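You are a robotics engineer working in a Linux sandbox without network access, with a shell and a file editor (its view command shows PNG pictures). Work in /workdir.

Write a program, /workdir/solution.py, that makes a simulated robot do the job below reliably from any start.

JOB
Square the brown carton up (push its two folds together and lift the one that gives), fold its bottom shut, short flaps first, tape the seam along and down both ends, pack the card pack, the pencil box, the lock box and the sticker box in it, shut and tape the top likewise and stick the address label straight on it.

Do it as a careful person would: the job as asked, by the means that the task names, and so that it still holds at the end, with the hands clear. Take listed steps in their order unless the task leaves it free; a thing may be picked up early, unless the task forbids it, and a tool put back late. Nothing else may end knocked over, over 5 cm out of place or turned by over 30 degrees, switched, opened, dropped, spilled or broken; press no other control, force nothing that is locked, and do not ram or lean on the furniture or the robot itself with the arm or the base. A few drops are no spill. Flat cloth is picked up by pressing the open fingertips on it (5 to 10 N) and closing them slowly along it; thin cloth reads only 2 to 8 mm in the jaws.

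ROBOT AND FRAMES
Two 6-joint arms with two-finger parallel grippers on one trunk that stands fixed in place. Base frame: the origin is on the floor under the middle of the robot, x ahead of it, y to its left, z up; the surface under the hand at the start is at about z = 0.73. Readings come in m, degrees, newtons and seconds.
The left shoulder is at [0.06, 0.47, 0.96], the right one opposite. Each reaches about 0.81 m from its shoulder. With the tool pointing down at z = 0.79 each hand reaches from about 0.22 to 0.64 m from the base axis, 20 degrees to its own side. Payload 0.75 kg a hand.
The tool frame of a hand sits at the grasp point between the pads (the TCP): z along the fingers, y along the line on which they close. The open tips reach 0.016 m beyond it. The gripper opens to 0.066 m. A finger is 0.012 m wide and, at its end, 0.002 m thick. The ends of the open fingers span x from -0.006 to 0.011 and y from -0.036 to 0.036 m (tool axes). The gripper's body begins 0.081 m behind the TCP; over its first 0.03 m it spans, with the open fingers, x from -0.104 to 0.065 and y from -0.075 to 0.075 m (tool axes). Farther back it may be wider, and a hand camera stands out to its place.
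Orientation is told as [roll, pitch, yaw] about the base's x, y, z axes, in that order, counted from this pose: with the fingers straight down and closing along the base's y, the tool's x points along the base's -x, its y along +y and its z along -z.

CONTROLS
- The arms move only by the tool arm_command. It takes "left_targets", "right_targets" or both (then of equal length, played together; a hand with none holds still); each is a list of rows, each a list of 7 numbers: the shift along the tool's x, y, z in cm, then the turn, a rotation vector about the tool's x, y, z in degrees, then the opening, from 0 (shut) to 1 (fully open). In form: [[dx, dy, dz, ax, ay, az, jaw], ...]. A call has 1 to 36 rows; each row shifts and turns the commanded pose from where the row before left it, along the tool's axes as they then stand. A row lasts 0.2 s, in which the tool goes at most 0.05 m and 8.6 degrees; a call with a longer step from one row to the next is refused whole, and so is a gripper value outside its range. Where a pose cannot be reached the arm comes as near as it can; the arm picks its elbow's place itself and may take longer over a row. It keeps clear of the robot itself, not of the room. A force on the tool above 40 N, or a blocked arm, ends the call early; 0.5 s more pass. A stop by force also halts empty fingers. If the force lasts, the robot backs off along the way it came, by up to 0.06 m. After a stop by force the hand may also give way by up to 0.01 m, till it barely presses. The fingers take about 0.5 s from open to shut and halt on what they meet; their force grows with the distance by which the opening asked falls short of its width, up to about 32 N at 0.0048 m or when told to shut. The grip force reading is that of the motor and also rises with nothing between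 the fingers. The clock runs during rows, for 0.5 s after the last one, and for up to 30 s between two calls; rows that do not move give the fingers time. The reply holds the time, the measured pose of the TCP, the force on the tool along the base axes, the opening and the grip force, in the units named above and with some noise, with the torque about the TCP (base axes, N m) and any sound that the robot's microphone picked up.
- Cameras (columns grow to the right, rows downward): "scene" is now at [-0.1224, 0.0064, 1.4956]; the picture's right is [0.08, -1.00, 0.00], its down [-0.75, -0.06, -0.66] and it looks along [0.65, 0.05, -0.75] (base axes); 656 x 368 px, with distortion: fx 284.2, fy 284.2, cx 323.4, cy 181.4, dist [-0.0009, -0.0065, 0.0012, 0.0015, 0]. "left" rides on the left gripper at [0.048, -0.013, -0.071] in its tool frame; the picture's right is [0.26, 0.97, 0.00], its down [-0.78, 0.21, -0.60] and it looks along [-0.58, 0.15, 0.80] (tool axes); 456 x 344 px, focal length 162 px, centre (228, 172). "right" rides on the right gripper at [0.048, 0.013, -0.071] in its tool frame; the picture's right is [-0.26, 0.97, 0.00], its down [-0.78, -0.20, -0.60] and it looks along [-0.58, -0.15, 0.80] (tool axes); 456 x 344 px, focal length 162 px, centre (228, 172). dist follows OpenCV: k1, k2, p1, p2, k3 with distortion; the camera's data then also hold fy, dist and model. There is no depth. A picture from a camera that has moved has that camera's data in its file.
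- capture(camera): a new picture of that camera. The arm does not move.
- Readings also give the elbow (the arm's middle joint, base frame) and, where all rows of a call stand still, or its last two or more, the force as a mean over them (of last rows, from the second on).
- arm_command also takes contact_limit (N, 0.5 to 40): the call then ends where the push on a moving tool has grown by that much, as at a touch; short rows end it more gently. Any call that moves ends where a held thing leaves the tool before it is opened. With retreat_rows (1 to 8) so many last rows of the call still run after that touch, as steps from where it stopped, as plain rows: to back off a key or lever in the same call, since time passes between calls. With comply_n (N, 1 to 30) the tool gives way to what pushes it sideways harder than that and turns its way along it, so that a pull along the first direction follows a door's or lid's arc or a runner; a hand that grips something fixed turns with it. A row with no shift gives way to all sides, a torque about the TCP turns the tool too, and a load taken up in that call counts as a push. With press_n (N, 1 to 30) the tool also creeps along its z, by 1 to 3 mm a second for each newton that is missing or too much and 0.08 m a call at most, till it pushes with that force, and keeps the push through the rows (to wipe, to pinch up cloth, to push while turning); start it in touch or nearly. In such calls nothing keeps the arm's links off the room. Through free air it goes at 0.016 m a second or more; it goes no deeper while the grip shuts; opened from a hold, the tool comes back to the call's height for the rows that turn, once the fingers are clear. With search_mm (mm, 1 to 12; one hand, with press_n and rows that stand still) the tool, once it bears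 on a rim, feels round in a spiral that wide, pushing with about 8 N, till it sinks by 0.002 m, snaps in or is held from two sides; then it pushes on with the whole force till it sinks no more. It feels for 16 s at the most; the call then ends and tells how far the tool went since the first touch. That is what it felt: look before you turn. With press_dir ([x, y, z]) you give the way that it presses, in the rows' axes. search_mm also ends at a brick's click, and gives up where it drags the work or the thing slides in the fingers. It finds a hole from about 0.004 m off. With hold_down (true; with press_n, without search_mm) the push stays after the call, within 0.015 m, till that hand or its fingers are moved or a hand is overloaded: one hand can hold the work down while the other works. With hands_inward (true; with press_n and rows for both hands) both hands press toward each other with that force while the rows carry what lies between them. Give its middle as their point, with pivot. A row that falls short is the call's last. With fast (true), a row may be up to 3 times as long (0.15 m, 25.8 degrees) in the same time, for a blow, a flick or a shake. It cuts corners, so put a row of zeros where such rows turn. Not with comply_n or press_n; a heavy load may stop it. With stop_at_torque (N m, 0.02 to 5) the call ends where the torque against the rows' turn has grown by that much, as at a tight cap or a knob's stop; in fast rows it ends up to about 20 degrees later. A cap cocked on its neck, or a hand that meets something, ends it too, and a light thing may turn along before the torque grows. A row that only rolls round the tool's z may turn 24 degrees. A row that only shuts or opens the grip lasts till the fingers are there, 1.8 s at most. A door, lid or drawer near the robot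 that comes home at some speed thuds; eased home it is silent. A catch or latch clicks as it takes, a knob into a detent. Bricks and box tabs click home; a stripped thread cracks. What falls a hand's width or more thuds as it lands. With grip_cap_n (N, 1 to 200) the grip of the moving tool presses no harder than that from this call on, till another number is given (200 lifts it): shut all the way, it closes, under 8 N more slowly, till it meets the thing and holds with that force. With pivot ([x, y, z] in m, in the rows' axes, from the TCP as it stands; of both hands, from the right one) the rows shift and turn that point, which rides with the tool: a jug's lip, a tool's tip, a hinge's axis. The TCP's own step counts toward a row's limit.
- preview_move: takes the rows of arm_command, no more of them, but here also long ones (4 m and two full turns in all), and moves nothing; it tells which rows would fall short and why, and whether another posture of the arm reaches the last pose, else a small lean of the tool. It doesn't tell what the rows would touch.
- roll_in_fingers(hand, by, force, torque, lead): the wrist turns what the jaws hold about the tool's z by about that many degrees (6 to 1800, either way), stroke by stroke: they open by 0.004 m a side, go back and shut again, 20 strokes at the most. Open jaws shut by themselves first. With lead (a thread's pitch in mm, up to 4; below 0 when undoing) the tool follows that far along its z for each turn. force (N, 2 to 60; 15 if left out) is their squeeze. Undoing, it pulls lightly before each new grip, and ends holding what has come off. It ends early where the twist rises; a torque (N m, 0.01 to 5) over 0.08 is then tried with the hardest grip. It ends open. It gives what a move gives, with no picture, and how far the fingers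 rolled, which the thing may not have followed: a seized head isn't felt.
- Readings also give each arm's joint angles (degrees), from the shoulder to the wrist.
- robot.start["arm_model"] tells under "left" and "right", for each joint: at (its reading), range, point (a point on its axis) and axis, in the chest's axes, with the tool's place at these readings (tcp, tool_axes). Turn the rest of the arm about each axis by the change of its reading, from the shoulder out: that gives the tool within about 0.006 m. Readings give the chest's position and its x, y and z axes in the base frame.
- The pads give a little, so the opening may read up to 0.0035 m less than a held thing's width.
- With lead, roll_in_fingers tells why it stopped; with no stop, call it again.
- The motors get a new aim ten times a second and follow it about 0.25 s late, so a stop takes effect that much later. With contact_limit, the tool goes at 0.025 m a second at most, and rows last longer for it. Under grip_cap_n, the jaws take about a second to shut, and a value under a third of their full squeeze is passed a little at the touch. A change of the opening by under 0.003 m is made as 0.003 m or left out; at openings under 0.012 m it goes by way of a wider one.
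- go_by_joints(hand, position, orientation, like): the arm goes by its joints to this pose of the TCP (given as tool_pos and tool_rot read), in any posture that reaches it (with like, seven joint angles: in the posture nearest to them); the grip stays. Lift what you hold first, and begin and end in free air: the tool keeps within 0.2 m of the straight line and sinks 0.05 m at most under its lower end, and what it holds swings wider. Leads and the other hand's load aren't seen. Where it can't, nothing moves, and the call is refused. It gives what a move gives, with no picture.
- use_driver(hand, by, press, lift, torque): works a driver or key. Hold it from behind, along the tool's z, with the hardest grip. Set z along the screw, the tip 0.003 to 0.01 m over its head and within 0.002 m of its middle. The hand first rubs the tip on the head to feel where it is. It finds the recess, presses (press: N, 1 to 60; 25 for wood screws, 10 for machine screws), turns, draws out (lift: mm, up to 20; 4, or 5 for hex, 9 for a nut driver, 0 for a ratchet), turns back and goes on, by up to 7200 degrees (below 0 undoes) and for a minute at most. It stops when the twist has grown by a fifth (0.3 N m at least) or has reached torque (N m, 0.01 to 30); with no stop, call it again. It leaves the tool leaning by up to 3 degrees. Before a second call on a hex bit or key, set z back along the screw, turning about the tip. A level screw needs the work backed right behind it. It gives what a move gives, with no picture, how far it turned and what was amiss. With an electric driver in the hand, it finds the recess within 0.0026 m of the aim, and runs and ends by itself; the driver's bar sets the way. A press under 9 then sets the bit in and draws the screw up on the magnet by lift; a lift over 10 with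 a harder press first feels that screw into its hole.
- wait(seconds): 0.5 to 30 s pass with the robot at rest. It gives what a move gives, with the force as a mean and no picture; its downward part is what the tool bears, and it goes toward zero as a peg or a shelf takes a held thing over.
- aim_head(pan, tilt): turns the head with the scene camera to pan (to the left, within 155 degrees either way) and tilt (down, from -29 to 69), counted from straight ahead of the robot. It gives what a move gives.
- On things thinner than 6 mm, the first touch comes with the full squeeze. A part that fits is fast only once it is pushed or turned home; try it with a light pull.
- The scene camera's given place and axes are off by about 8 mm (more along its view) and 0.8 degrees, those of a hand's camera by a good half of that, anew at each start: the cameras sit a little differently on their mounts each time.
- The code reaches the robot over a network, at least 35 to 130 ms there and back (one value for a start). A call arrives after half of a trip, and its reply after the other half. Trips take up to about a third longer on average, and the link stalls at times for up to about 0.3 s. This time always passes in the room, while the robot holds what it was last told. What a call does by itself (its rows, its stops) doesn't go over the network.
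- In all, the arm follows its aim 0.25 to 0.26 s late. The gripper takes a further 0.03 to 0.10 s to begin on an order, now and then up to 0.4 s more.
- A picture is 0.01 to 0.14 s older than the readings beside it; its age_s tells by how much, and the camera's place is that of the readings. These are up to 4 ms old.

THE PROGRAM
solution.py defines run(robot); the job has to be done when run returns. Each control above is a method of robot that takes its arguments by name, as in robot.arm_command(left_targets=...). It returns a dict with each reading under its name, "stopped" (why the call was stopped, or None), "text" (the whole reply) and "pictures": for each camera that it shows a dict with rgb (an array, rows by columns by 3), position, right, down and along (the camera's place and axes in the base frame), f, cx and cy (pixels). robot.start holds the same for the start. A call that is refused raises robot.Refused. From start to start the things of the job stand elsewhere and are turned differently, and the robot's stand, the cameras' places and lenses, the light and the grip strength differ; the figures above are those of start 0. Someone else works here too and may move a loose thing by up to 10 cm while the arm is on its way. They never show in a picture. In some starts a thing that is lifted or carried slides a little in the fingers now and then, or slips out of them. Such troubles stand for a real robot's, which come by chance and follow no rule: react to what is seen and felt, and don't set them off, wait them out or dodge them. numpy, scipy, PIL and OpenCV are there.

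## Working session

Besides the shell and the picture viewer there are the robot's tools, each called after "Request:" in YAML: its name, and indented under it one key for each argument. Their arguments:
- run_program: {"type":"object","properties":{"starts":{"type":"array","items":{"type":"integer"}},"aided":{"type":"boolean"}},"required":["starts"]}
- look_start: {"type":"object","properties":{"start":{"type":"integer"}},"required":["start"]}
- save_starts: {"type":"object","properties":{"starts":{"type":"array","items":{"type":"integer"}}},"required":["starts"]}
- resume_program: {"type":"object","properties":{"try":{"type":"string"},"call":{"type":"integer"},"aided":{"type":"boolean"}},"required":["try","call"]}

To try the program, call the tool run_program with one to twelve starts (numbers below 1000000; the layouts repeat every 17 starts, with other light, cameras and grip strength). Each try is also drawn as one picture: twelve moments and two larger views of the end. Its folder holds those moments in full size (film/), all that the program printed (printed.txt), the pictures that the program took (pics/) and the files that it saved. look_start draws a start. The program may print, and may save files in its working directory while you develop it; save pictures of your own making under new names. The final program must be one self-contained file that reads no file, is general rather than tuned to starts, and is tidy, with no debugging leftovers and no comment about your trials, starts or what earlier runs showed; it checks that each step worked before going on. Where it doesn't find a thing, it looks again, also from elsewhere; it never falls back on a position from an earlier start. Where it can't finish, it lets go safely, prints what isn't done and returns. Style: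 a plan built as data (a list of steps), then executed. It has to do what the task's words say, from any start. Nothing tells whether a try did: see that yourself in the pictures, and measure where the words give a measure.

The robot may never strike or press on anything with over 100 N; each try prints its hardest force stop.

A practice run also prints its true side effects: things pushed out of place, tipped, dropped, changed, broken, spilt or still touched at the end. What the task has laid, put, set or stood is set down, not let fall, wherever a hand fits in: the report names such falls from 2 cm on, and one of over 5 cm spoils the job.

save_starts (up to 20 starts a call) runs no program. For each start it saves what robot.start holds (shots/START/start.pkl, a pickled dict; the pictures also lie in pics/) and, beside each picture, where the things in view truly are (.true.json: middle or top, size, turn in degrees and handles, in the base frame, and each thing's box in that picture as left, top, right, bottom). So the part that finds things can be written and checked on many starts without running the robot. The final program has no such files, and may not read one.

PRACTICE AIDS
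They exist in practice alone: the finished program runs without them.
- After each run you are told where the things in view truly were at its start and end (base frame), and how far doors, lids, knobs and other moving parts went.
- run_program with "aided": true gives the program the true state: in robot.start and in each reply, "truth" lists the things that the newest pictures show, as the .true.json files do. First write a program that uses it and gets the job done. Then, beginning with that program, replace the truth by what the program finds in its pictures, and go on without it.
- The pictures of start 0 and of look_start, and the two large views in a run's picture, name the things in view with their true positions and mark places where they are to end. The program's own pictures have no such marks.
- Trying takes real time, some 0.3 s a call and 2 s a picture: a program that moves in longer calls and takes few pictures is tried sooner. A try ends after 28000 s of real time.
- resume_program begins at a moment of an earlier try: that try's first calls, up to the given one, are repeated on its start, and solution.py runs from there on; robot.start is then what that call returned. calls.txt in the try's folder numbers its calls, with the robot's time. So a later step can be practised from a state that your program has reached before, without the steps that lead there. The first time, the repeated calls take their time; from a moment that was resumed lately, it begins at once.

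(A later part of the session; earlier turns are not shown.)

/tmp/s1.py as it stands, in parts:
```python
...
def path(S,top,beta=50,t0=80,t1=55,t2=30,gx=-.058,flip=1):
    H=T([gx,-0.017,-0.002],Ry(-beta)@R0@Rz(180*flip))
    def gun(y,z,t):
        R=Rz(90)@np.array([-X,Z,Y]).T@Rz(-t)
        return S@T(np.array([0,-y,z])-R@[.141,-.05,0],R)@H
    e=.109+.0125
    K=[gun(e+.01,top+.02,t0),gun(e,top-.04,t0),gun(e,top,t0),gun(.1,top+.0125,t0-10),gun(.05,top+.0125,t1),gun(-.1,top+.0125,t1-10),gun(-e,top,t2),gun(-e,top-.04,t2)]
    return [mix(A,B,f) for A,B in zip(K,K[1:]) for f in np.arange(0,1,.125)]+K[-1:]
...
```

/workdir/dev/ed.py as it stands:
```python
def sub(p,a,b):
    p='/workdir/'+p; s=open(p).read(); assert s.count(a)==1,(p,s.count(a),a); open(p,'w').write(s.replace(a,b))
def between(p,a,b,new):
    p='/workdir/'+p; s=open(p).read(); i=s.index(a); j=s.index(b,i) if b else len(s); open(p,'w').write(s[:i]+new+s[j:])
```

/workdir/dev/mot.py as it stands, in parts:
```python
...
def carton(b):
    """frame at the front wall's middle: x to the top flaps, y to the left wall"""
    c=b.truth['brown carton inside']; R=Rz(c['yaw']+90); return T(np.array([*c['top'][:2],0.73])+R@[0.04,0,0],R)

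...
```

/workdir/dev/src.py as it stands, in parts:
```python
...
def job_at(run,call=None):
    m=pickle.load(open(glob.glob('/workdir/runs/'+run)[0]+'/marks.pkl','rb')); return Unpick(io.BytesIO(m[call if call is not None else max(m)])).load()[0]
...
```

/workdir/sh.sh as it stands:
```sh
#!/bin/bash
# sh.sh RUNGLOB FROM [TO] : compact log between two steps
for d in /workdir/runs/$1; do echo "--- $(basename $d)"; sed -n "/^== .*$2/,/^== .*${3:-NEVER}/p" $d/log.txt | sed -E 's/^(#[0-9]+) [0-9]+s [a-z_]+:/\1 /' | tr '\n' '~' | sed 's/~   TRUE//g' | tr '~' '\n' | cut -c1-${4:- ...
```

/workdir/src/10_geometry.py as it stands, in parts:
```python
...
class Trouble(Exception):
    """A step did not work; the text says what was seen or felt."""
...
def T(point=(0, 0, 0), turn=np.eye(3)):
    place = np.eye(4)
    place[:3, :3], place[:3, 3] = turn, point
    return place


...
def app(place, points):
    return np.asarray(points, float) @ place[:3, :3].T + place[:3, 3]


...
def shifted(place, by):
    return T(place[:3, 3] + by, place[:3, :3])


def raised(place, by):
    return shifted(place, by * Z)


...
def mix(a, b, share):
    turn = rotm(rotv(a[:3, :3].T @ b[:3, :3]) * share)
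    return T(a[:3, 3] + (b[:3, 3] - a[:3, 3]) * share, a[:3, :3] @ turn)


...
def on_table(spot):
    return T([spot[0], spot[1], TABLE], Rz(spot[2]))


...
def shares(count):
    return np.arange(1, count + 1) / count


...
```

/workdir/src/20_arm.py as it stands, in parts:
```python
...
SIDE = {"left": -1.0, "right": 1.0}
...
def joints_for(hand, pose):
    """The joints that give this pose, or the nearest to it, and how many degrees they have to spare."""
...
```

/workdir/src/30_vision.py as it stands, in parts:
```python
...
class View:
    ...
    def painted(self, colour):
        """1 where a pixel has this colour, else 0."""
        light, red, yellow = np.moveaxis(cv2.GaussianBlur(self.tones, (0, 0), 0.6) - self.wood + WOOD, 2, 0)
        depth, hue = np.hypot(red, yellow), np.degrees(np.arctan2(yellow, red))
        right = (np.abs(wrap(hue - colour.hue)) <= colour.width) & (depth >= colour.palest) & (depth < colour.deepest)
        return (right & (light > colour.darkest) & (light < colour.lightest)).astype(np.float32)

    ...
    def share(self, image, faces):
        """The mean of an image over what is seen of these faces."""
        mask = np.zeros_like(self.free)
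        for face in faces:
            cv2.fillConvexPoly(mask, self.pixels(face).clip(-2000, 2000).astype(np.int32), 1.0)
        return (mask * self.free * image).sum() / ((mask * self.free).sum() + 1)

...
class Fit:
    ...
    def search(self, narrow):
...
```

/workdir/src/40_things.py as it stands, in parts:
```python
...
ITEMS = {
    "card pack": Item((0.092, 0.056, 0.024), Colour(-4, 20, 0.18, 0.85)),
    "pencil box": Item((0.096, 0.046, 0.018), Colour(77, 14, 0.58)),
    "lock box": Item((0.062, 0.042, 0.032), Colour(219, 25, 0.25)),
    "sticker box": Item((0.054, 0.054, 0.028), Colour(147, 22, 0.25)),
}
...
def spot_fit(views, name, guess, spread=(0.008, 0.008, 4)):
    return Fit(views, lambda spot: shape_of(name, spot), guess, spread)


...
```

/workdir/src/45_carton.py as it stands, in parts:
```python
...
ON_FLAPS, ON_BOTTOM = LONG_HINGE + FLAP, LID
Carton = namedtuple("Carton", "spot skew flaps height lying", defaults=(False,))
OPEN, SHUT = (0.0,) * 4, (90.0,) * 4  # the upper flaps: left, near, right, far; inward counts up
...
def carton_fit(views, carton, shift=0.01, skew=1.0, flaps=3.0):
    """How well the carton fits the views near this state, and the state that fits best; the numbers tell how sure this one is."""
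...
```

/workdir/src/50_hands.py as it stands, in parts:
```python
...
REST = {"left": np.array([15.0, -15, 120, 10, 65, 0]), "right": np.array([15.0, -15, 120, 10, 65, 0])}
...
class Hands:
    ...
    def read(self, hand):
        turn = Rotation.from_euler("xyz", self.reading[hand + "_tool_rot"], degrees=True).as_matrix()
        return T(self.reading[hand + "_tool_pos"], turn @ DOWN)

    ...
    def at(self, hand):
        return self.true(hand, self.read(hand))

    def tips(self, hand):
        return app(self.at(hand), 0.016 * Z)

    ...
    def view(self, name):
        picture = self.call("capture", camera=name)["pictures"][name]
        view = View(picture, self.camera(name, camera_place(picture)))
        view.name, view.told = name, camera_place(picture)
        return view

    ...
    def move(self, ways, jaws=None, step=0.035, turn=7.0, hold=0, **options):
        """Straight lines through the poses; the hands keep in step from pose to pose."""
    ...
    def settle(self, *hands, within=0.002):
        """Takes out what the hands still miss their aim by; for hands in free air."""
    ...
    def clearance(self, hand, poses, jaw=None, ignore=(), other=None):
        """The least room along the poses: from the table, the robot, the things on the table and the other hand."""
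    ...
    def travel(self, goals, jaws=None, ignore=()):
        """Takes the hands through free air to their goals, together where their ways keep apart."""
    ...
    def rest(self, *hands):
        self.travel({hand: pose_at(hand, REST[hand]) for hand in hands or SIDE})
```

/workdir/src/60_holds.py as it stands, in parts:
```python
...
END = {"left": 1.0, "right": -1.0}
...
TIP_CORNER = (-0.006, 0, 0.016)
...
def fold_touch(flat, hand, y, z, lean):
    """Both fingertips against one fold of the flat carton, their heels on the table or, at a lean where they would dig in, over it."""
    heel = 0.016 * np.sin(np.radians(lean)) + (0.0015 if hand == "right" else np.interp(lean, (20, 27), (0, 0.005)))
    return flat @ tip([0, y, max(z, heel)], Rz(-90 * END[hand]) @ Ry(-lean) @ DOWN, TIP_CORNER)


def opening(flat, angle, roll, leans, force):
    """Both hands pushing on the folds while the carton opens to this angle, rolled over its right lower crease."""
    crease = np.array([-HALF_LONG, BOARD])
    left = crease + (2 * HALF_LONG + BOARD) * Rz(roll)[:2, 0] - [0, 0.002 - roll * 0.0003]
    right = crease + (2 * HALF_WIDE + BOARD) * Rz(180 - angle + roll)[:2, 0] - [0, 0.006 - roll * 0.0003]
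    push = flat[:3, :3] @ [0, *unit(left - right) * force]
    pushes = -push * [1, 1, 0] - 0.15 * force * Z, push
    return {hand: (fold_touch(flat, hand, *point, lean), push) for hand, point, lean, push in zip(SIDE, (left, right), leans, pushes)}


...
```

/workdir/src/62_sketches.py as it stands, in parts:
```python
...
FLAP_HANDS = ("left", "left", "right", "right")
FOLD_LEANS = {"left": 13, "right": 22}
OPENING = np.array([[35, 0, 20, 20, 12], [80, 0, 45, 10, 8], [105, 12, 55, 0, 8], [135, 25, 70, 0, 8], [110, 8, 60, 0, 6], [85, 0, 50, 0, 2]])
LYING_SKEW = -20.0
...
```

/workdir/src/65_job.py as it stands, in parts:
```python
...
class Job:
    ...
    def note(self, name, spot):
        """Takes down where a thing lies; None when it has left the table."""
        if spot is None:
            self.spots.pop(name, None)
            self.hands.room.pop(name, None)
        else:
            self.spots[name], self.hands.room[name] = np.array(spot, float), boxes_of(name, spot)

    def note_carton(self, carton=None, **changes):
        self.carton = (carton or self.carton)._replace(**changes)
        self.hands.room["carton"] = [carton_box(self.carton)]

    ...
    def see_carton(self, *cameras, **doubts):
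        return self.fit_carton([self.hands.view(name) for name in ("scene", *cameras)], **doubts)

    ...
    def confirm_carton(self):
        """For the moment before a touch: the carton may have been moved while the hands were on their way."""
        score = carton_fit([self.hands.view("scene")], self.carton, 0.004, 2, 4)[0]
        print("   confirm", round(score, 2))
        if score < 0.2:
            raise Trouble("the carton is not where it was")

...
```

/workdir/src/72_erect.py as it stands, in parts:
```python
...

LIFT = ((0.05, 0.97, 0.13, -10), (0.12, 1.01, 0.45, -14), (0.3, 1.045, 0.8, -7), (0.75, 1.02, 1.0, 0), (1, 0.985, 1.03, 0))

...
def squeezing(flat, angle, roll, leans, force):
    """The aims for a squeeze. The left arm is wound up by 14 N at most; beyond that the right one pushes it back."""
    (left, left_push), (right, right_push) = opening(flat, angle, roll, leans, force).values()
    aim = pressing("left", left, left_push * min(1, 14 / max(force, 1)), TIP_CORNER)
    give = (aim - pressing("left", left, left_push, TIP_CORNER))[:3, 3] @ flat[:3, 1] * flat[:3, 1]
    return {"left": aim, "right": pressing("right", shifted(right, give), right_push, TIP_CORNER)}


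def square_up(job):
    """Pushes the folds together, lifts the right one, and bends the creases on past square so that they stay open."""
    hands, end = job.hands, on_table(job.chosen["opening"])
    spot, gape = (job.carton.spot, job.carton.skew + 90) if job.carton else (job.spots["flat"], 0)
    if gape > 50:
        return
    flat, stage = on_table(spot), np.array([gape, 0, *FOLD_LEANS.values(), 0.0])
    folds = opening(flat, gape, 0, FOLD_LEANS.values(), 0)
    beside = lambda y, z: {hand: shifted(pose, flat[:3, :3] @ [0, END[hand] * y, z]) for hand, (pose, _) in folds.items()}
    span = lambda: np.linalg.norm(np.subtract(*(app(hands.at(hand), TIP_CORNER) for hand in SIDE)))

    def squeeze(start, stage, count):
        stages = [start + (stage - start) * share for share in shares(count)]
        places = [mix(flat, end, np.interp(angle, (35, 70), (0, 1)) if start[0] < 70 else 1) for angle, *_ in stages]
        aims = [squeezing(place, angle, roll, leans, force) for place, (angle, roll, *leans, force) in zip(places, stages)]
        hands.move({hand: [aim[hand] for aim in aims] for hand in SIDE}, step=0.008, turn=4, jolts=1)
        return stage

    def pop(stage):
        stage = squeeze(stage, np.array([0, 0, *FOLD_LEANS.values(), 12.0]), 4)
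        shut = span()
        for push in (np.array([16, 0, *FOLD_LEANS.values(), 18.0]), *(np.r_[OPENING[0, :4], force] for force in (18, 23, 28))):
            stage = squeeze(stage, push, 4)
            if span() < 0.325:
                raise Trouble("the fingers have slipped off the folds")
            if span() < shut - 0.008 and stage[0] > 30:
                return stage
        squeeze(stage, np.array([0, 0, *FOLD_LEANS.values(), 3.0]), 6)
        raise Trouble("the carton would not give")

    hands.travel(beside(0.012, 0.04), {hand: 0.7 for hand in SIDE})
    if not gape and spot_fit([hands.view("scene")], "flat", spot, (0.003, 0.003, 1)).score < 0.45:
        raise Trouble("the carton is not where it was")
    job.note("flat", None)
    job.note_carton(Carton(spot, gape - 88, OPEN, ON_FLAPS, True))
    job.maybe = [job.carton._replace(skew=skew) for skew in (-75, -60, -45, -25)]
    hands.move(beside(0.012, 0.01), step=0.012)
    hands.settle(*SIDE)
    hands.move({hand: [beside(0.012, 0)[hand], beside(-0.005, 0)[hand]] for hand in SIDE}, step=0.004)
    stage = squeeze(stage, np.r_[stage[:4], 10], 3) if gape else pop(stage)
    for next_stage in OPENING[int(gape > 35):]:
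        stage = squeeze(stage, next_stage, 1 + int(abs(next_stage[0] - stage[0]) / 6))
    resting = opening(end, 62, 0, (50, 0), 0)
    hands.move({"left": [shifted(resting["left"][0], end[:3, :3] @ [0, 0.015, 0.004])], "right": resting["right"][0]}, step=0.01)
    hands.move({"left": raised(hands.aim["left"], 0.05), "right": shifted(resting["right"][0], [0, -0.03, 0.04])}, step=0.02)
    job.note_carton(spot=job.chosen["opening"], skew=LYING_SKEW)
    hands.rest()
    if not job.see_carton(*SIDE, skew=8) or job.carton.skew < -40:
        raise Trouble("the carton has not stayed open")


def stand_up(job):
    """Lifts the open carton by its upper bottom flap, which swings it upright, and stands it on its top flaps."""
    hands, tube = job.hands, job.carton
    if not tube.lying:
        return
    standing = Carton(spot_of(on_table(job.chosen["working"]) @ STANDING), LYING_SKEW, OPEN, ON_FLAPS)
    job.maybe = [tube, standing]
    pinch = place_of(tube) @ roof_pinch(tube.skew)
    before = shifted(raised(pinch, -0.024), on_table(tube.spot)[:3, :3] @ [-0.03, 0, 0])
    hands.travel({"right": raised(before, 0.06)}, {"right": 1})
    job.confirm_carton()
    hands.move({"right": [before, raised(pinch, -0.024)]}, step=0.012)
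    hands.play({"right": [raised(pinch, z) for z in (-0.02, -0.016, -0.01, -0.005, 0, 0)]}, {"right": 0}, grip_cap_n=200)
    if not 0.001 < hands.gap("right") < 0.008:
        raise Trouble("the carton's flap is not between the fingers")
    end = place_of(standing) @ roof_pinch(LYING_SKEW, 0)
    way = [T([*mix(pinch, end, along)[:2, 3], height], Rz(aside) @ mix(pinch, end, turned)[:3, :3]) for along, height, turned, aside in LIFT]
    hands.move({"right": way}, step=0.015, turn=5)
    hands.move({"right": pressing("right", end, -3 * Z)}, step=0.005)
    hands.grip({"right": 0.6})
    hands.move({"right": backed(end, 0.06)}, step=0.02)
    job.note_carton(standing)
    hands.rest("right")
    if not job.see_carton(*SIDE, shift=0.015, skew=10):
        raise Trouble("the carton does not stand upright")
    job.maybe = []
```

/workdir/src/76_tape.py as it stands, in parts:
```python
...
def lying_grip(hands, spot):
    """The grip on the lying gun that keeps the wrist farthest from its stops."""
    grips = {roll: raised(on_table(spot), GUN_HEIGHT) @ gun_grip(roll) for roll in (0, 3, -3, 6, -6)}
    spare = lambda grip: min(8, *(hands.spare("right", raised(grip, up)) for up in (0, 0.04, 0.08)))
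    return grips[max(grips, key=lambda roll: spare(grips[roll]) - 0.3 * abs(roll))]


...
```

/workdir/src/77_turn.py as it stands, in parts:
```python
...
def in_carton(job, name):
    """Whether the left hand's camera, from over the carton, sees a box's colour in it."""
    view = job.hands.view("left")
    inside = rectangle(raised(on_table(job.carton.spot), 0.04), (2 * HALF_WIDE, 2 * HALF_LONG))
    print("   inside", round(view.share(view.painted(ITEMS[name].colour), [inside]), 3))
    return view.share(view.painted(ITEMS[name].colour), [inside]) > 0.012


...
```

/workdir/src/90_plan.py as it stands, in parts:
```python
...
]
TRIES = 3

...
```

```bash
cd /workdir; python3 - <<'EOF'
exec(open('/workdir/dev/ed.py').read())
sub('src/62_sketches.py','"right": 22}','"right": 31}')
sub('src/60_holds.py','''    heel = 0.016 * np.sin(np.radians(lean)) + (0.0015 if hand == "right" else np.interp(lean, (20, 27), (0, 0.005)))''',
'''    heel = 0.015 * np.sin(np.radians(lean)) + (hand == "left") * np.interp(lean, (17, 27), (0, 0.005))''')
sub('src/60_holds.py','''    """Both fingertips against one fold of the flat carton, their heels on the table or, at a lean where they would dig in, over it."""''',
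'''    """Both fingertips against one fold of the flat carton. With their heels on the table, the lean sets how high they meet it."""''')
sub('src/60_holds.py','- 0.15 * force * Z, push','- (0.15 * force + np.interp(angle, (16, 35), (2.5, 0))) * Z, push')
between('src/72_erect.py','def square_up(job):','def stand_up(job):','''def square_up(job):
    """Pushes the folds together, lifts the right one, and bends the creases on past square so that they stay open."""
    hands, end = job.hands, on_table(job.chosen["opening"])
    spot, gape = (job.carton.spot, job.carton.skew + 90) if job.carton else (job.spots["flat"], 0)
    if gape > 50:
        return
    flat, levels = on_table(spot) @ T(-FOLD_GAP * Y), {hand: 0.0 for hand in SIDE}
    posture = lambda angle, force: np.array([angle, 0, *FOLD_LEANS.values(), force])
    folds = opening(on_table(spot), gape, 0, FOLD_LEANS.values(), 0)
    beside = lambda z: {hand: shifted(pose, flat[:3, :3] @ [0, END[hand] * FOLD_GAP, z]) for hand, (pose, _) in folds.items()}
    span = lambda: np.linalg.norm(np.subtract(*(app(hands.at(hand), TIP_CORNER) for hand in SIDE)))

    def squeeze(start, stage, count, movers=SIDE):
        stages = [start + (stage - start) * share for share in shares(count)]
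        places = [mix(flat, end, np.interp(angle, (35, 70), (0, 1)) if start[0] < 70 else 1) for angle, *_ in stages]
        aims = [squeezing(place, angle, roll, leans, force) for place, (angle, roll, *leans, force) in zip(places, stages)]
        hands.move({hand: [raised(aim[hand], levels[hand]) for aim in aims] for hand in movers}, step=0.008, turn=4, jolts=1)
        return stage

    def feel_table():
        with suppress(Trouble):
            hands.move(beside(-0.005), step=0.003, hold=1)
        levels.update({hand: hands.tips(hand)[2] - app(pose, 0.016 * Z)[2] - 0.0005 for hand, pose in beside(0).items()})
        if max(levels.values()) > 0.007:
            raise Trouble("a finger has come down on the carton")

    def pop(stage):
        stage = squeeze(stage, posture(5, 12), 3)
        shut = span()
        for push in (posture(16, 17), np.r_[OPENING[0, :4], 18], np.r_[OPENING[0, :4], 22]):
            stage = squeeze(stage, push, 4)
            if span() < 0.325:
                raise Trouble("the fingers have slipped off the folds")
            if span() < shut - 0.007 and stage[0] > 30:
                return stage
        squeeze(stage, posture(3, 3), 6)
        raise Trouble("the carton would not give")

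    hands.travel(beside(0.04), {hand: 0.7 for hand in SIDE})
    if not gape and spot_fit([hands.view("scene")], "flat", spot, (0.003, 0.003, 1)).score < 0.45:
        raise Trouble("the carton is not where it was")
    job.note("flat", None)
    job.note_carton(Carton(spot, gape - 88, OPEN, ON_FLAPS, True))
    job.maybe = [job.carton._replace(skew=skew) for skew in (-75, -60, -45, -25)]
    hands.move(beside(0.008), step=0.012)
    hands.settle(*SIDE)
    if not gape:
        feel_table()
    hands.move({hand: raised(pose, levels[hand]) for hand, pose in beside(0).items()})
    stage = squeeze(posture(gape, 0), posture(gape, 8), 3, ["left"])
    stage = stage if gape else pop(stage)
    for next_stage in OPENING[int(gape > 35):]:
        stage = squeeze(stage, next_stage, 1 + int(abs(next_stage[0] - stage[0]) / 6))
    resting = opening(end, 62, 0, (50, 0), 0)
    hands.move({"left": [shifted(resting["left"][0], end[:3, :3] @ [0, 0.015, 0.004])], "right": resting["right"][0]}, step=0.01)
    hands.move({"left": raised(hands.aim["left"], 0.05), "right": shifted(resting["right"][0], [0, -0.03, 0.04])}, step=0.02)
    job.note_carton(spot=job.chosen["opening"], skew=LYING_SKEW)
    hands.rest()
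    if not job.see_carton(*SIDE, skew=8) or job.carton.skew < -40:
        raise Trouble("the carton has not stayed open")


''')
sub('src/72_erect.py','LIFT = (','FOLD_GAP = 0.012\nLIFT = (')
sub('src/65_job.py','''        score = carton_fit([self.hands.view("scene")], self.carton, 0.004, 2, 4)[0]
        print("   confirm", round(score, 2))
        if score < 0.2:''','''        if carton_fit([self.hands.view("scene")], self.carton, 0.004, 2, 4)[0] < 0.4:''')
sub('src/77_turn.py','''    print("   inside", round(view.share(view.painted(ITEMS[name].colour), [inside]), 3))
''','')
sub('src/90_plan.py','TRIES = 3','TRIES = 4')
EOF
grep -n "popping" -B1 -A3 src/62_sketches.py | cut -c1-240; for s in 48 52 60 51 57; do echo -n "115_start$s:$(grep -m1 -o '== [0-9]* .4. square' runs/115_start$s/log.txt | cut -d' ' -f2) "; done > /tmp/m.txt; ./rs.sh "$(cat /tmp/m.txt)" "STOP='stand it'"
```

```text
28-
29:def popping_sketch():
30-    poses = [(hand, fold_touch(T(), hand, y, z, FOLD_LEANS[hand]), 0.7) for hand, y in zip(SIDE, (0.123, -0.275)) for z in (0.002, 0.05)]
31-    poses.append(("left", shifted(fold_touch(T(), "left", 0.08, 0.012, FOLD_LEANS["left"]), -0.02 * X), 0.7))
32-    return sketch(poses, [box_points(FLAT_MIDDLE, FLAT_SIZE)], rectangle(FLAT_MIDDLE, (0.07, 0.36)))
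--
67-
68:SKETCHES = {"popping": popping_sketch(), "opening": opening_sketch(), "working": working_sketch(), "packing": packing_sketch()}
69-
70-
runs/115_start48 65 t 132.2
runs/115_start52 113 t 186.4
runs/115_start60 90 t 161.2
runs/115_start51 51 t 103.5
runs/115_start57 71 t 129.9
```

Request:
resume_program:
  try: "115_start48"
  call: 65
  aided: true

```text
start 48: the program ran to its end; ended at 174 s after 24 calls; force stops 0; side effects: none; picture: runs/118_start48/film.png
truly, at the start (base frame, m): brown carton middle [0.487, -0.075, 0.732], turned -90.0 degrees; card pack middle [0.382, 0.125, 0.742], turned -87.0 degrees; brown carton inside top [0.447, -0.075, 0.808], turned -90.0 degrees; pencil box middle [0.55, 0.074, 0.739], turned -6.0 degrees; lock box middle [0.482, 0.229, 0.746], turned 33.0 degrees; sticker box middle [0.477, 0.318, 0.744], turned -27.0 degrees; address label middle [0.63, 0.16, 0.806], turned -90.0 degrees; brown carton left bottom flap middle [0.407, -0.045, 0.738], turned to 0.0 degrees (shut 90.0, open 0.0); brown carton front bottom flap middle [0.403, -0.075, 0.732], turned to 0.0 degrees (shut 90.0, open 0.0); label feeder middle [0.683, 0.16, 0.767], turned -90.0 degrees; brown carton back bottom flap middle [0.403, -0.225, 0.741], turned to 0.0 degrees (shut 90.0, open 0.0); brown carton left wall middle [0.487, -0.045, 0.738], turned to 2.0 degrees (shut 90.0, open 0.0); brown carton back wall middle [0.487, -0.225, 0.741], turned to 178.0 degrees (shut 90.0, open 0.0); brown carton left top flap middle [0.567, -0.045, 0.738], turned to 0.0 degrees (shut 90.0, open 0.0); brown carton front top flap middle [0.571, -0.075, 0.732], turned to 0.0 degrees (shut 90.0, open 0.0); brown carton back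 top flap middle [0.571, -0.225, 0.741], turned to 0.0 degrees (shut 90.0, open 0.0)
truly, at the end (base frame, m): brown carton middle [0.458, -0.134, 0.732], turned -90.0 degrees; card pack middle [0.382, 0.396, 0.742], turned -180.0 degrees; brown carton inside top [0.418, -0.134, 0.808], turned -90.0 degrees; pencil box middle [0.555, 0.397, 0.739], turned -179.0 degrees; lock box middle [0.482, 0.229, 0.746], turned 33.0 degrees; sticker box middle [0.477, 0.318, 0.744], turned -27.0 degrees; address label middle [0.63, 0.16, 0.806], turned -90.0 degrees; brown carton back bottom flap middle [0.374, -0.214, 0.863], turned to 0.0 degrees (shut 90.0, open 0.0); brown carton right bottom flap middle [0.379, -0.281, 0.796], turned to -0.0 degrees (shut 90.0, open 0.0); brown carton back wall middle [0.458, -0.213, 0.863], turned to 122.1 degrees (shut 90.0, open 0.0); brown carton right wall middle [0.458, -0.28, 0.796], turned to 57.9 degrees (shut 90.0, open 0.0); brown carton back top flap middle [0.542, -0.213, 0.863], turned to 0.0 degrees (shut 90.0, open 0.0); brown carton right top flap middle [0.538, -0.28, 0.796], turned to -0.0 degrees (shut 90.0, open 0.0); red tape gun middle [0.506, -0.476, 0.759], turned 10.0 degrees; brown carton front bottom flap middle [0.374, -0.134, 0.732], turned to 0.1 degrees (shut 90.0, open 0.0); brown carton left bottom flap middle [0.377, -0.068, 0.798], turned to 0.0 degrees (shut 90.0, open 0.0)
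truly, parts that move: brown carton left bottom flap turns from 90 (shut) to 0 (open) degrees: 0 at the start, 0 to 0 on the way, 0 at the end; brown carton front bottom flap turns from 90 (shut) to 0 (open) degrees: 0 at the start, 0 to 0.1 on the way, 0.1 at the end; brown carton back bottom flap turns from 90 (shut) to 0 (open) degrees: 0 at the start, 0 to 0 on the way, 0 at the end; brown carton left wall turns from 90 (shut) to 0 (open) degrees: 2 at the start, 2 to 135 on the way, 57.9 at the end; brown carton back wall turns from 90 (shut) to 0 (open) degrees: 178 at the start, 45 to 178 on the way, 122.1 at the end; brown carton left top flap turns from 90 (shut) to 0 (open) degrees: 0 at the start, 0 to 0 on the way, -0 at the end; brown carton front top flap turns from 90 (shut) to 0 (open) degrees: 0 at the start, 0 to 1.1 on the way, 1.1 at the end; brown carton back top flap turns from 90 (shut) to 0 (open) degrees: 0 at the start, 0 to 0 on the way, 0 at the end
```

Request:
resume_program:
  try: "115_start60"
  call: 90
  aided: true

```text
start 60: the program ran to its end; ended at 206 s after 26 calls; force stops 1, the hardest at 52 N; side effects: none; picture: runs/119_start60/film.png
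truly, at the start (base frame, m): card pack middle [0.446, 0.098, 0.742], turned 72.0 degrees; brown carton inside top [0.373, -0.123, 0.808], turned -111.0 degrees; pencil box middle [0.336, 0.124, 0.739], turned 105.0 degrees; lock box middle [0.489, 0.228, 0.746], turned 178.0 degrees; sticker box middle [0.289, 0.298, 0.744], turned -57.0 degrees; address label middle [0.526, 0.091, 0.806], turned -101.0 degrees; brown carton left bottom flap middle [0.346, -0.08, 0.738], turned to 0.0 degrees (shut 90.0, open 0.0); brown carton front bottom flap middle [0.332, -0.107, 0.732], turned to 0.0 degrees (shut 90.0, open 0.0); brown carton left wall middle [0.421, -0.109, 0.738], turned to 2.0 degrees (shut 90.0, open 0.0); brown carton back bottom flap middle [0.279, -0.247, 0.741], turned to 0.0 degrees (shut 90.0, open 0.0); brown carton left top flap middle [0.496, -0.137, 0.738], turned to 0.0 degrees (shut 90.0, open 0.0); brown carton back wall middle [0.357, -0.277, 0.741], turned to 178.0 degrees (shut 90.0, open 0.0); brown carton front top flap middle [0.489, -0.167, 0.732], turned to 0.0 degrees (shut 90.0, open 0.0); brown carton back top flap middle [0.436, -0.307, 0.741], turned to 0.0 degrees (shut 90.0, open 0.0); label feeder middle [0.578, 0.081, 0.767], turned -101.0 degrees
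truly, at the end (base frame, m): brown carton middle [0.415, -0.129, 0.732], turned -81.0 degrees; card pack middle [0.527, 0.347, 0.742], turned 1.0 degrees; pencil box middle [0.388, 0.348, 0.739], turned 0.0 degrees; lock box middle [0.489, 0.228, 0.746], turned 178.0 degrees; sticker box middle [0.289, 0.298, 0.744], turned -57.0 degrees; address label middle [0.526, 0.091, 0.805], turned -101.0 degrees; brown carton back bottom flap middle [0.341, -0.199, 0.874], turned to 0.0 degrees (shut 90.0, open 0.0); brown carton right bottom flap middle [0.357, -0.275, 0.802], turned to -0.0 degrees (shut 90.0, open 0.0); brown carton back wall middle [0.424, -0.186, 0.874], turned to 112.7 degrees (shut 90.0, open 0.0); brown carton right wall middle [0.436, -0.263, 0.802], turned to 67.3 degrees (shut 90.0, open 0.0); brown carton back top flap middle [0.506, -0.173, 0.874], turned to 0.0 degrees (shut 90.0, open 0.0); brown carton right top flap middle [0.515, -0.25, 0.802], turned to 0.1 degrees (shut 90.0, open 0.0); red tape gun middle [0.406, -0.575, 0.759], turned 22.0 degrees; brown carton front bottom flap middle [0.332, -0.142, 0.732], turned to 0.5 degrees (shut 90.0, open 0.0); brown carton left bottom flap middle [0.324, -0.064, 0.804], turned to 0.0 degrees (shut 90.0, open 0.0); brown carton left wall middle [0.403, -0.052, 0.804], turned to 67.3 degrees (shut 90.0, open 0.0)
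truly, parts that move: brown carton left bottom flap turns from 90 (shut) to 0 (open) degrees: 0 at the start, 0 to 0 on the way, 0 at the end; brown carton front bottom flap turns from 90 (shut) to 0 (open) degrees: 0 at the start, 0 to 0.6 on the way, 0.5 at the end; brown carton left wall turns from 90 (shut) to 0 (open) degrees: 2 at the start, 2 to 135 on the way, 67.3 at the end; brown carton back bottom flap turns from 90 (shut) to 0 (open) degrees: 0 at the start, 0 to 0 on the way, 0 at the end; brown carton left top flap turns from 90 (shut) to 0 (open) degrees: 0 at the start, 0 to 0 on the way, 0 at the end; brown carton back wall turns from 90 (shut) to 0 (open) degrees: 178 at the start, 45 to 178 on the way, 112.7 at the end; brown carton front top flap turns from 90 (shut) to 0 (open) degrees: 0 at the start, 0 to 2.9 on the way, 1 at the end; brown carton back top flap turns from 90 (shut) to 0 (open) degrees: 0 at the start, 0 to 0 on the way, 0 at the end
```

```bash
cd /workdir; for r in 118 119; do grep -v "travel" runs/${r}_*/log.txt | cut -c1-150 | head -18; done
```

```text
== 65 [4] square the carton up
#68 139s square_up:move l 422,39,751 e -4,1,-4 F -4,5,3 g 45.8 | r 416,-377,756 e -2,-0,-1 F -3,-0,2 g 46.0 | 
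#69 140s square_up:settle l 425,38,752 e -1,-1,-3 F -0,-0,-2 g 45.8 | r 416,-377,755 e -1,-0,-1 F -2,-1,2 g 46.0 | 
#70 140s square_up:settle l 426,39,754 e -1,1,-2 F -2,2,-2 g 45.8 | 
#71 142s feel_table:move l 428,39,748 e 2,0,5 F -7,8,9 g 46.2 | r 419,-377,751 e 2,-1,8 F -15,-5,26 g 43.2 | 
#72 143s square_up:move l 428,39,748 e 2,0,1 F 2,-3,1 g 46.2 | r 418,-377,752 e 1,-0,1 F 1,1,2 g 45.5 | 
#73 145s squeeze:move l 410,1,750 e 0,1,3 F -5,7,2 g 45.8 | 
#74 146s squeeze:move l 413,3,749 e 11,12,-0 F -2,10,2 g 45.8 | r 420,-375,754 e 6,-18,-3 F 2,-9,-4 g 46.0 | 
#75 148s squeeze:move l 415,4,750 e 16,18,-3 F -4,16,4 g 45.6 | r 420,-369,781 e 9,-32,-4 F 3,-17,-3 g 46.0 | 
#76 151s squeeze:move l 417,9,749 e 14,22,-10 F 4,5,2 g 45.8 | r 423,-340,837 e 13,-33,4 F -3,-19,6 g 46.2 | 
#77 152s squeeze:move l 417,9,749 e 10,18,-8 F 2,6,1 g 45.6 | r 422,-341,836 e 9,-15,3 F 3,-6,5 g 46.0 | 
#78 156s squeeze:move l 443,-19,750 e 5,10,-7 F 1,4,1 g 45.8 | r 450,-270,901 e 8,-4,7 F -4,-5,7 g 46.0 | 
#79 159s squeeze:move l 438,-26,776 e 1,6,-11 F 6,-5,-5 g 45.8 | r 444,-230,902 e 3,-3,1 F -4,-5,1 g 46.0 | 
#80 161s squeeze:move l 442,-36,819 e 7,11,-12 F 3,2,-5 g 45.6 | r 447,-193,899 e 8,-12,1 F -4,-9,2 g 46.1 | 
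#81 163s squeeze:move l 445,-22,769 e 4,3,0 F -5,5,2 g 45.8 | r 444,-207,897 e 1,1,1 F 3,4,3 g 45.8 | 
#82 166s squeeze:move l 443,-19,748 e -4,-1,-5 F -0,-0,-3 g 45.6 | r 446,-255,903 e -2,5,5 F 1,4,6 g 46.0 | 
#83 168s square_up:move l 447,1,750 e -3,1,-6 F 6,-4,-4 g 45.8 | r 452,-323,880 e 2,-0,0 F 5,0,1 g 46.1 | 
#84 169s square_up:move l 448,2,800 e -2,2,-6 F 6,-5,-4 g 45.8 | r 451,-352,917 e 1,1,-2 F 0,0,-3 g 46.0 | 
== 90 [4] square the carton up
#93 168s square_up:move l 438,-3,756 e -5,-3,0 F -4,3,2 g 46.6 | r 307,-392,755 e -2,-0,-1 F -2,0,4 g 46.0 | 
#94 169s square_up:settle l 445,2,752 e 2,2,-4 F 6,-5,-1 g 46.6 | r 310,-393,756 e 1,-1,-1 F -2,0,-2 g 46.0 | 
#95 170s square_up:settle l 443,1,754 e -0,0,-2 F -3,4,-0 g 46.6 | 
   STOP stopped in row 6 (right hand): the force on the tool passed its limit at 52 N (the readings are from after the
#96 172s feel_table:move l 442,-0,748 e 0,0,0 F -7,7,2 g 46.6 | r 310,-394,750 e 0,0,0 F -0,1,0 g 46.3 | 
#97 172s square_up:move l 443,-1,748 e -0,-1,0 F 8,-8,2 g 46.9 | r 310,-393,750 e 1,-1,0 F -2,-3,4 g 46.5 | 
#98 175s squeeze:move l 428,-32,748 e 19,9,5 F 9,-4,5 g 46.6 | 
#99 176s squeeze:move l 429,-31,749 e 34,20,3 F 11,1,8 g 46.6 | r 312,-392,752 e 0,-9,-4 F -4,-11,-5 g 46.0 | 
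#100 178s squeeze:move l 435,-24,749 e 45,33,1 F -5,24,6 g 46.7 | r 318,-381,781 e 1,-16,-5 F -8,-16,-2 g 46.0 | 
#101 180s squeeze:move l 438,-20,749 e 44,36,-7 F 15,3,1 g 46.7 | r 328,-355,834 e 2,-19,-1 F -10,-23,10 g 46.0 | 
#102 181s squeeze:move l 434,-23,749 e 33,28,-6 F 1,10,-0 g 46.7 | r 320,-359,832 e -0,-5,-2 F 2,-3,2 g 46.0 | 
#103 188s squeeze:move l 404,-1,749 e 2,6,-9 F 2,1,-2 g 46.7 | r 453,-248,899 e 8,-5,8 F -3,-5,10 g 46.1 | 
#104 190s squeeze:move l 401,-9,780 e -2,2,-9 F 4,-4,-6 g 46.7 | r 439,-207,898 e 3,-3,-0 F -5,-6,-0 g 46.1 | 
#105 192s squeeze:move l 402,-19,820 e -1,5,-13 F -2,4,-5 g 47.2 | r 441,-175,897 e 14,-16,2 F -2,-12,2 g 46.5 | 
#106 195s squeeze:move l 407,-3,770 e 3,2,0 F -5,6,3 g 46.6 | r 439,-189,895 e 5,-3,1 F 7,3,2 g 46.1 | 
#107 197s squeeze:move l 407,1,748 e 1,0,-5 F 0,1,-3 g 46.6 | r 449,-236,898 e 0,3,1 F 4,4,2 g 45.9 | 
#108 199s square_up:move l 405,18,750 e -1,-0,-6 F 5,-6,-5 g 46.6 | r 462,-298,883 e 1,2,3 F 3,1,2 g 46.0 | 
```

```bash
cd /workdir; python3 - <<'EOF'
exec(open('/workdir/dev/ed.py').read())
between('src/72_erect.py','    def feel_table():','        if max(levels','''    def feel_table():
        for z in np.arange(0.003, -0.008, -0.002):
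            hands.move({"left": beside(-0.005)["left"], "right": beside(z)["right"]}, step=0.004, jolts=1)
            levels.update({hand: hands.tips(hand)[2] - app(pose, 0.016 * Z)[2] - 0.0005 for hand, pose in beside(0).items()})
            if levels["right"] > z + 0.0015:
                break
''')
EOF
cat > dev/t22.py <<'EOF'
import sys,re; sys.path.insert(0,'/workdir/dev')
from src import *
def mark(run,name): return int(re.search(r'== (\d+) \[\d+\] '+name,open('/workdir/runs/'+run+'/log.txt').read()).group(1))
if __name__=='__main__':
  for run in ('115_start54','115_start61','115_start47','111_start37'):
    job=job_at(run,mark(run,'put the gun back')); h=job.hands; grip=lying_grip(h,job.gun_home); goal=raised(grip,.1)
    print(run,joints_for('right',h.aim['right']),joints_for('right',goal),'rest',REST['right'])
    print('  room',h.clearance('right',[h.aim['right']],other=h.aim['left']),h.clearance('right',[goal],other=h.aim['left']),job.gun_home,h.aim['right'][:3,3])
  run='115_start52'; job=job_at(run,mark(run,'take the tape gun')); h=job.hands; grip=lying_grip(h,job.spots['gun']); print(job.spots['gun'],joints_for('right',h.aim['right']),[joints_for('right',raised(grip,z)) for z in (0,.04,.075)])
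EOF
python3 dev/t22.py; sed -n 1,62p src/20_arm.py | grep -v '^$' | cut -c1-190; ./sh.sh 115_start52 'take the tape gun' NEVER 140 | head -8
```

```text
115_start54 (array([ 92.097,  28.85 ,  43.086, -49.822,  94.737,  14.092]), np.float64(11.5462923505121)) (array([-29.634,   3.781, 138.339,  72.994,  14.734,  87.36 ]), np.float64(8.73409839424267)) rest [ 15. -15. 120.  10.  65.   0.]
  room 0.06637596940071289 0.0537398622448879 [ 0.458 -0.599 -5.191] [0.193 0.042 1.16 ]
115_start61 (array([ 92.882,  26.97 ,  46.177, -48.704,  91.558,  15.434]), np.float64(14.357576311051279)) (array([-19.113,  -3.245, 147.844,  82.302,  14.794,  82.04 ]), np.float64(8.794213315227399)) rest [ 15. -15. 120.  10.  65.   0.]
  room 0.0690448645761226 0.05328828431398884 [ 0.431 -0.509  2.196] [0.184 0.047 1.159]
115_start47 (array([ 95.646,  13.622,  67.912, -49.426,  82.821,  13.717]), np.float64(41.10916922670857)) (array([-33.923,  12.425, 125.155,  57.395,  36.737,  75.189]), np.float64(30.73668262576748)) rest [ 15. -15. 120.  10.  65.   0.]
  room 0.07298272245478203 0.05010622892661486 [ 0.474 -0.565 25.086] [0.164 0.012 1.158]
111_start37 (array([ 93.346,  23.054,  57.341, -56.018,  83.585,  21.607]), np.float64(26.595127498964022)) (array([-29.636,   3.478, 138.772,  73.463,  14.716,  86.848]), np.float64(8.716439939705484)) rest [ 15. -15. 120.  10.  65.   0.]
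  room 0.07287664946378293 0.06588853089581488 [ 0.456 -0.598 -5.16 ] [0.195 0.048 1.157]
[ 0.471 -0.61  -7.183] (array([ 15., -15., 120.,  10.,  65.,  -0.]), np.float64(37.999999999999986)) [(array([-30.798,  26.13 , 135.397, 131.039,  21.322,  29.021]), np.float64(15.321718320340583)), (array([-30.798,  17.723, 136.052, 112.018,  17.207,  49.134]), np.float64(11.207379670869095)), (array([-30.798,  10.82 , 135.632,  87.543,  15.933,  74.634]), np.float64(9.932613064674337))]
# ---------------------------------------------------------------- the arms' build
SIDE = {"left": -1.0, "right": 1.0}
OTHER = {"left": "right", "right": "left"}
UPPER_ARM, FOREARM, HAND, ELBOW_BEND = 0.3059, 0.3, 0.1997, 11.31
JOINT_RANGE = np.array([[-175, 175], [-104, 70], [2, 158], [-175, 175], [6, 126], [-175, 175]], float)
JOINT_GIVE = np.array([0.6, 0.22, 0.3, 0.9, 0.35, 2.5])  # degrees per N m
JOINT_FLEX = np.array([0.0, 0.1, 0.0, 0.6, 0.0, 0.0])  # the same, but hidden from the motors
JOINT_LAG = np.array([0.26, 0.5, 0.5, 0.15, 0.13, 0.37])  # friction keeps a joint this far behind
JOINT_SAG = np.array([0.0, 1.87, 2.08, 4.3, 3.2, 0.0])  # degrees per metre of lever of the hand's own weight
WIDE_OPEN = 0.066
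HAND_BODY = np.array([[x, y, -depth] for x, half, depths in (
    (0.065, 0.03, (0.055, 0.09)), (0.04, 0.03, (0.055,)), (-0.104, 0.025, (0.089, 0.12)), (-0.082, 0.025, (0.089,)),
    (-0.06, 0.025, (0.089, 0.12)), (0.02, 0.075, (0.081, 0.111)), (-0.02, 0.075, (0.081, 0.111)), (0.03, 0.04, (0.081,)),
    (-0.03, 0.04, (0.081,)), (0.035, 0.035, (0.14, 0.17, 0.2)), (-0.035, 0.035, (0.14, 0.17, 0.2)))
    for y in (-half, 0, half) for depth in depths])
def shoulder(hand):
    return np.array([0.06, -0.47 * SIDE[hand], 0.96])
def chain(hand, joints):
    """The tool's pose, and a point and the axis of each joint."""
    side, top = SIDE[hand], shoulder(hand)
    waist = Rz(side * joints[0])
    elbow = top + UPPER_ARM * (waist @ Ry(joints[1] + ELBOW_BEND))[:, 2]
    fore = waist @ Ry(joints[1] + joints[2])
    wrist = elbow + FOREARM * fore[:, 2]
    bent = fore @ Rz(side * joints[3]) @ Ry(joints[4])
    tool = bent @ Rz(side * joints[5])
    axes = np.array([side * Z, waist[:, 1], waist[:, 1], side * fore[:, 2], bent[:, 1], side * tool[:, 2]])
    return T(wrist + HAND * tool[:, 2], tool), np.array([top, top, elbow, wrist, wrist, wrist]), axes
def pose_at(hand, joints):
    return chain(hand, joints)[0]
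def joints_for(hand, pose):
    """The joints that give this pose, or the nearest to it, and how many degrees they have to spare."""
    side = SIDE[hand]
    wrist = pose[:3, 3] - HAND * pose[:3, 2] - shoulder(hand)
    reach = np.linalg.norm(wrist)
    cosine = min(1.0, (reach ** 2 - UPPER_ARM ** 2 - FOREARM ** 2) / (2 * UPPER_ARM * FOREARM))
    elbow = np.arccos(max(cosine, -1))
    lean = np.arctan2(np.hypot(*wrist[:2]), wrist[2]) - np.arctan2(FOREARM * np.sin(elbow), UPPER_ARM + FOREARM * cosine)
    waist, lean, elbow = np.degrees([np.arctan2(wrist[1], wrist[0]), lean, elbow])
    rest = (Rz(waist) @ Ry(lean + elbow)).T @ pose[:3, :3]
    roll, bend, spin = np.degrees([np.arctan2(rest[1, 2], rest[0, 2]), np.arccos(np.clip(rest[2, 2], -1, 1)),
                                   np.arctan2(rest[2, 1], -rest[2, 0])])
    joints = np.array([side * waist, lean - ELBOW_BEND, elbow + ELBOW_BEND, side * roll, bend, side * spin])
    spare = min((joints - JOINT_RANGE[:, 0]).min(), (JOINT_RANGE[:, 1] - joints).min(), (0.602 - reach) * 600)
    return joints, spare
def joint_torques(hand, joints, force, on_tool):
    """What a force on a point of the tool does to the joints."""
    pose, points, axes = chain(hand, joints)
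    return np.cross(axes, app(pose, on_tool) - points) @ np.asarray(force, float)
--- 115_start52
== 249 [8] take the tape gun
#250 travel r 419,-619,830 e -0,1,-2 F 0,0,2 g 65.5 | 
#253 travel r 348,-362,995 e 1,-2,2 F 0,-1,-3 g 65.5 | 
Trouble in the step 'take the tape gun': the right arm cannot reach [ 0.414 -0.574  0.834] that way at trouble BBF=90 BTF=2 FBF=87 FTF=2 LBF
   OWN at 366,-102,61 skew -1 flaps 90,90,90,90 0.122 False
== 257 [8] take the tape gun
#258 travel r 428,-617,832 e 0,0,-0 F 1,0,2 g 65.5 | 
```

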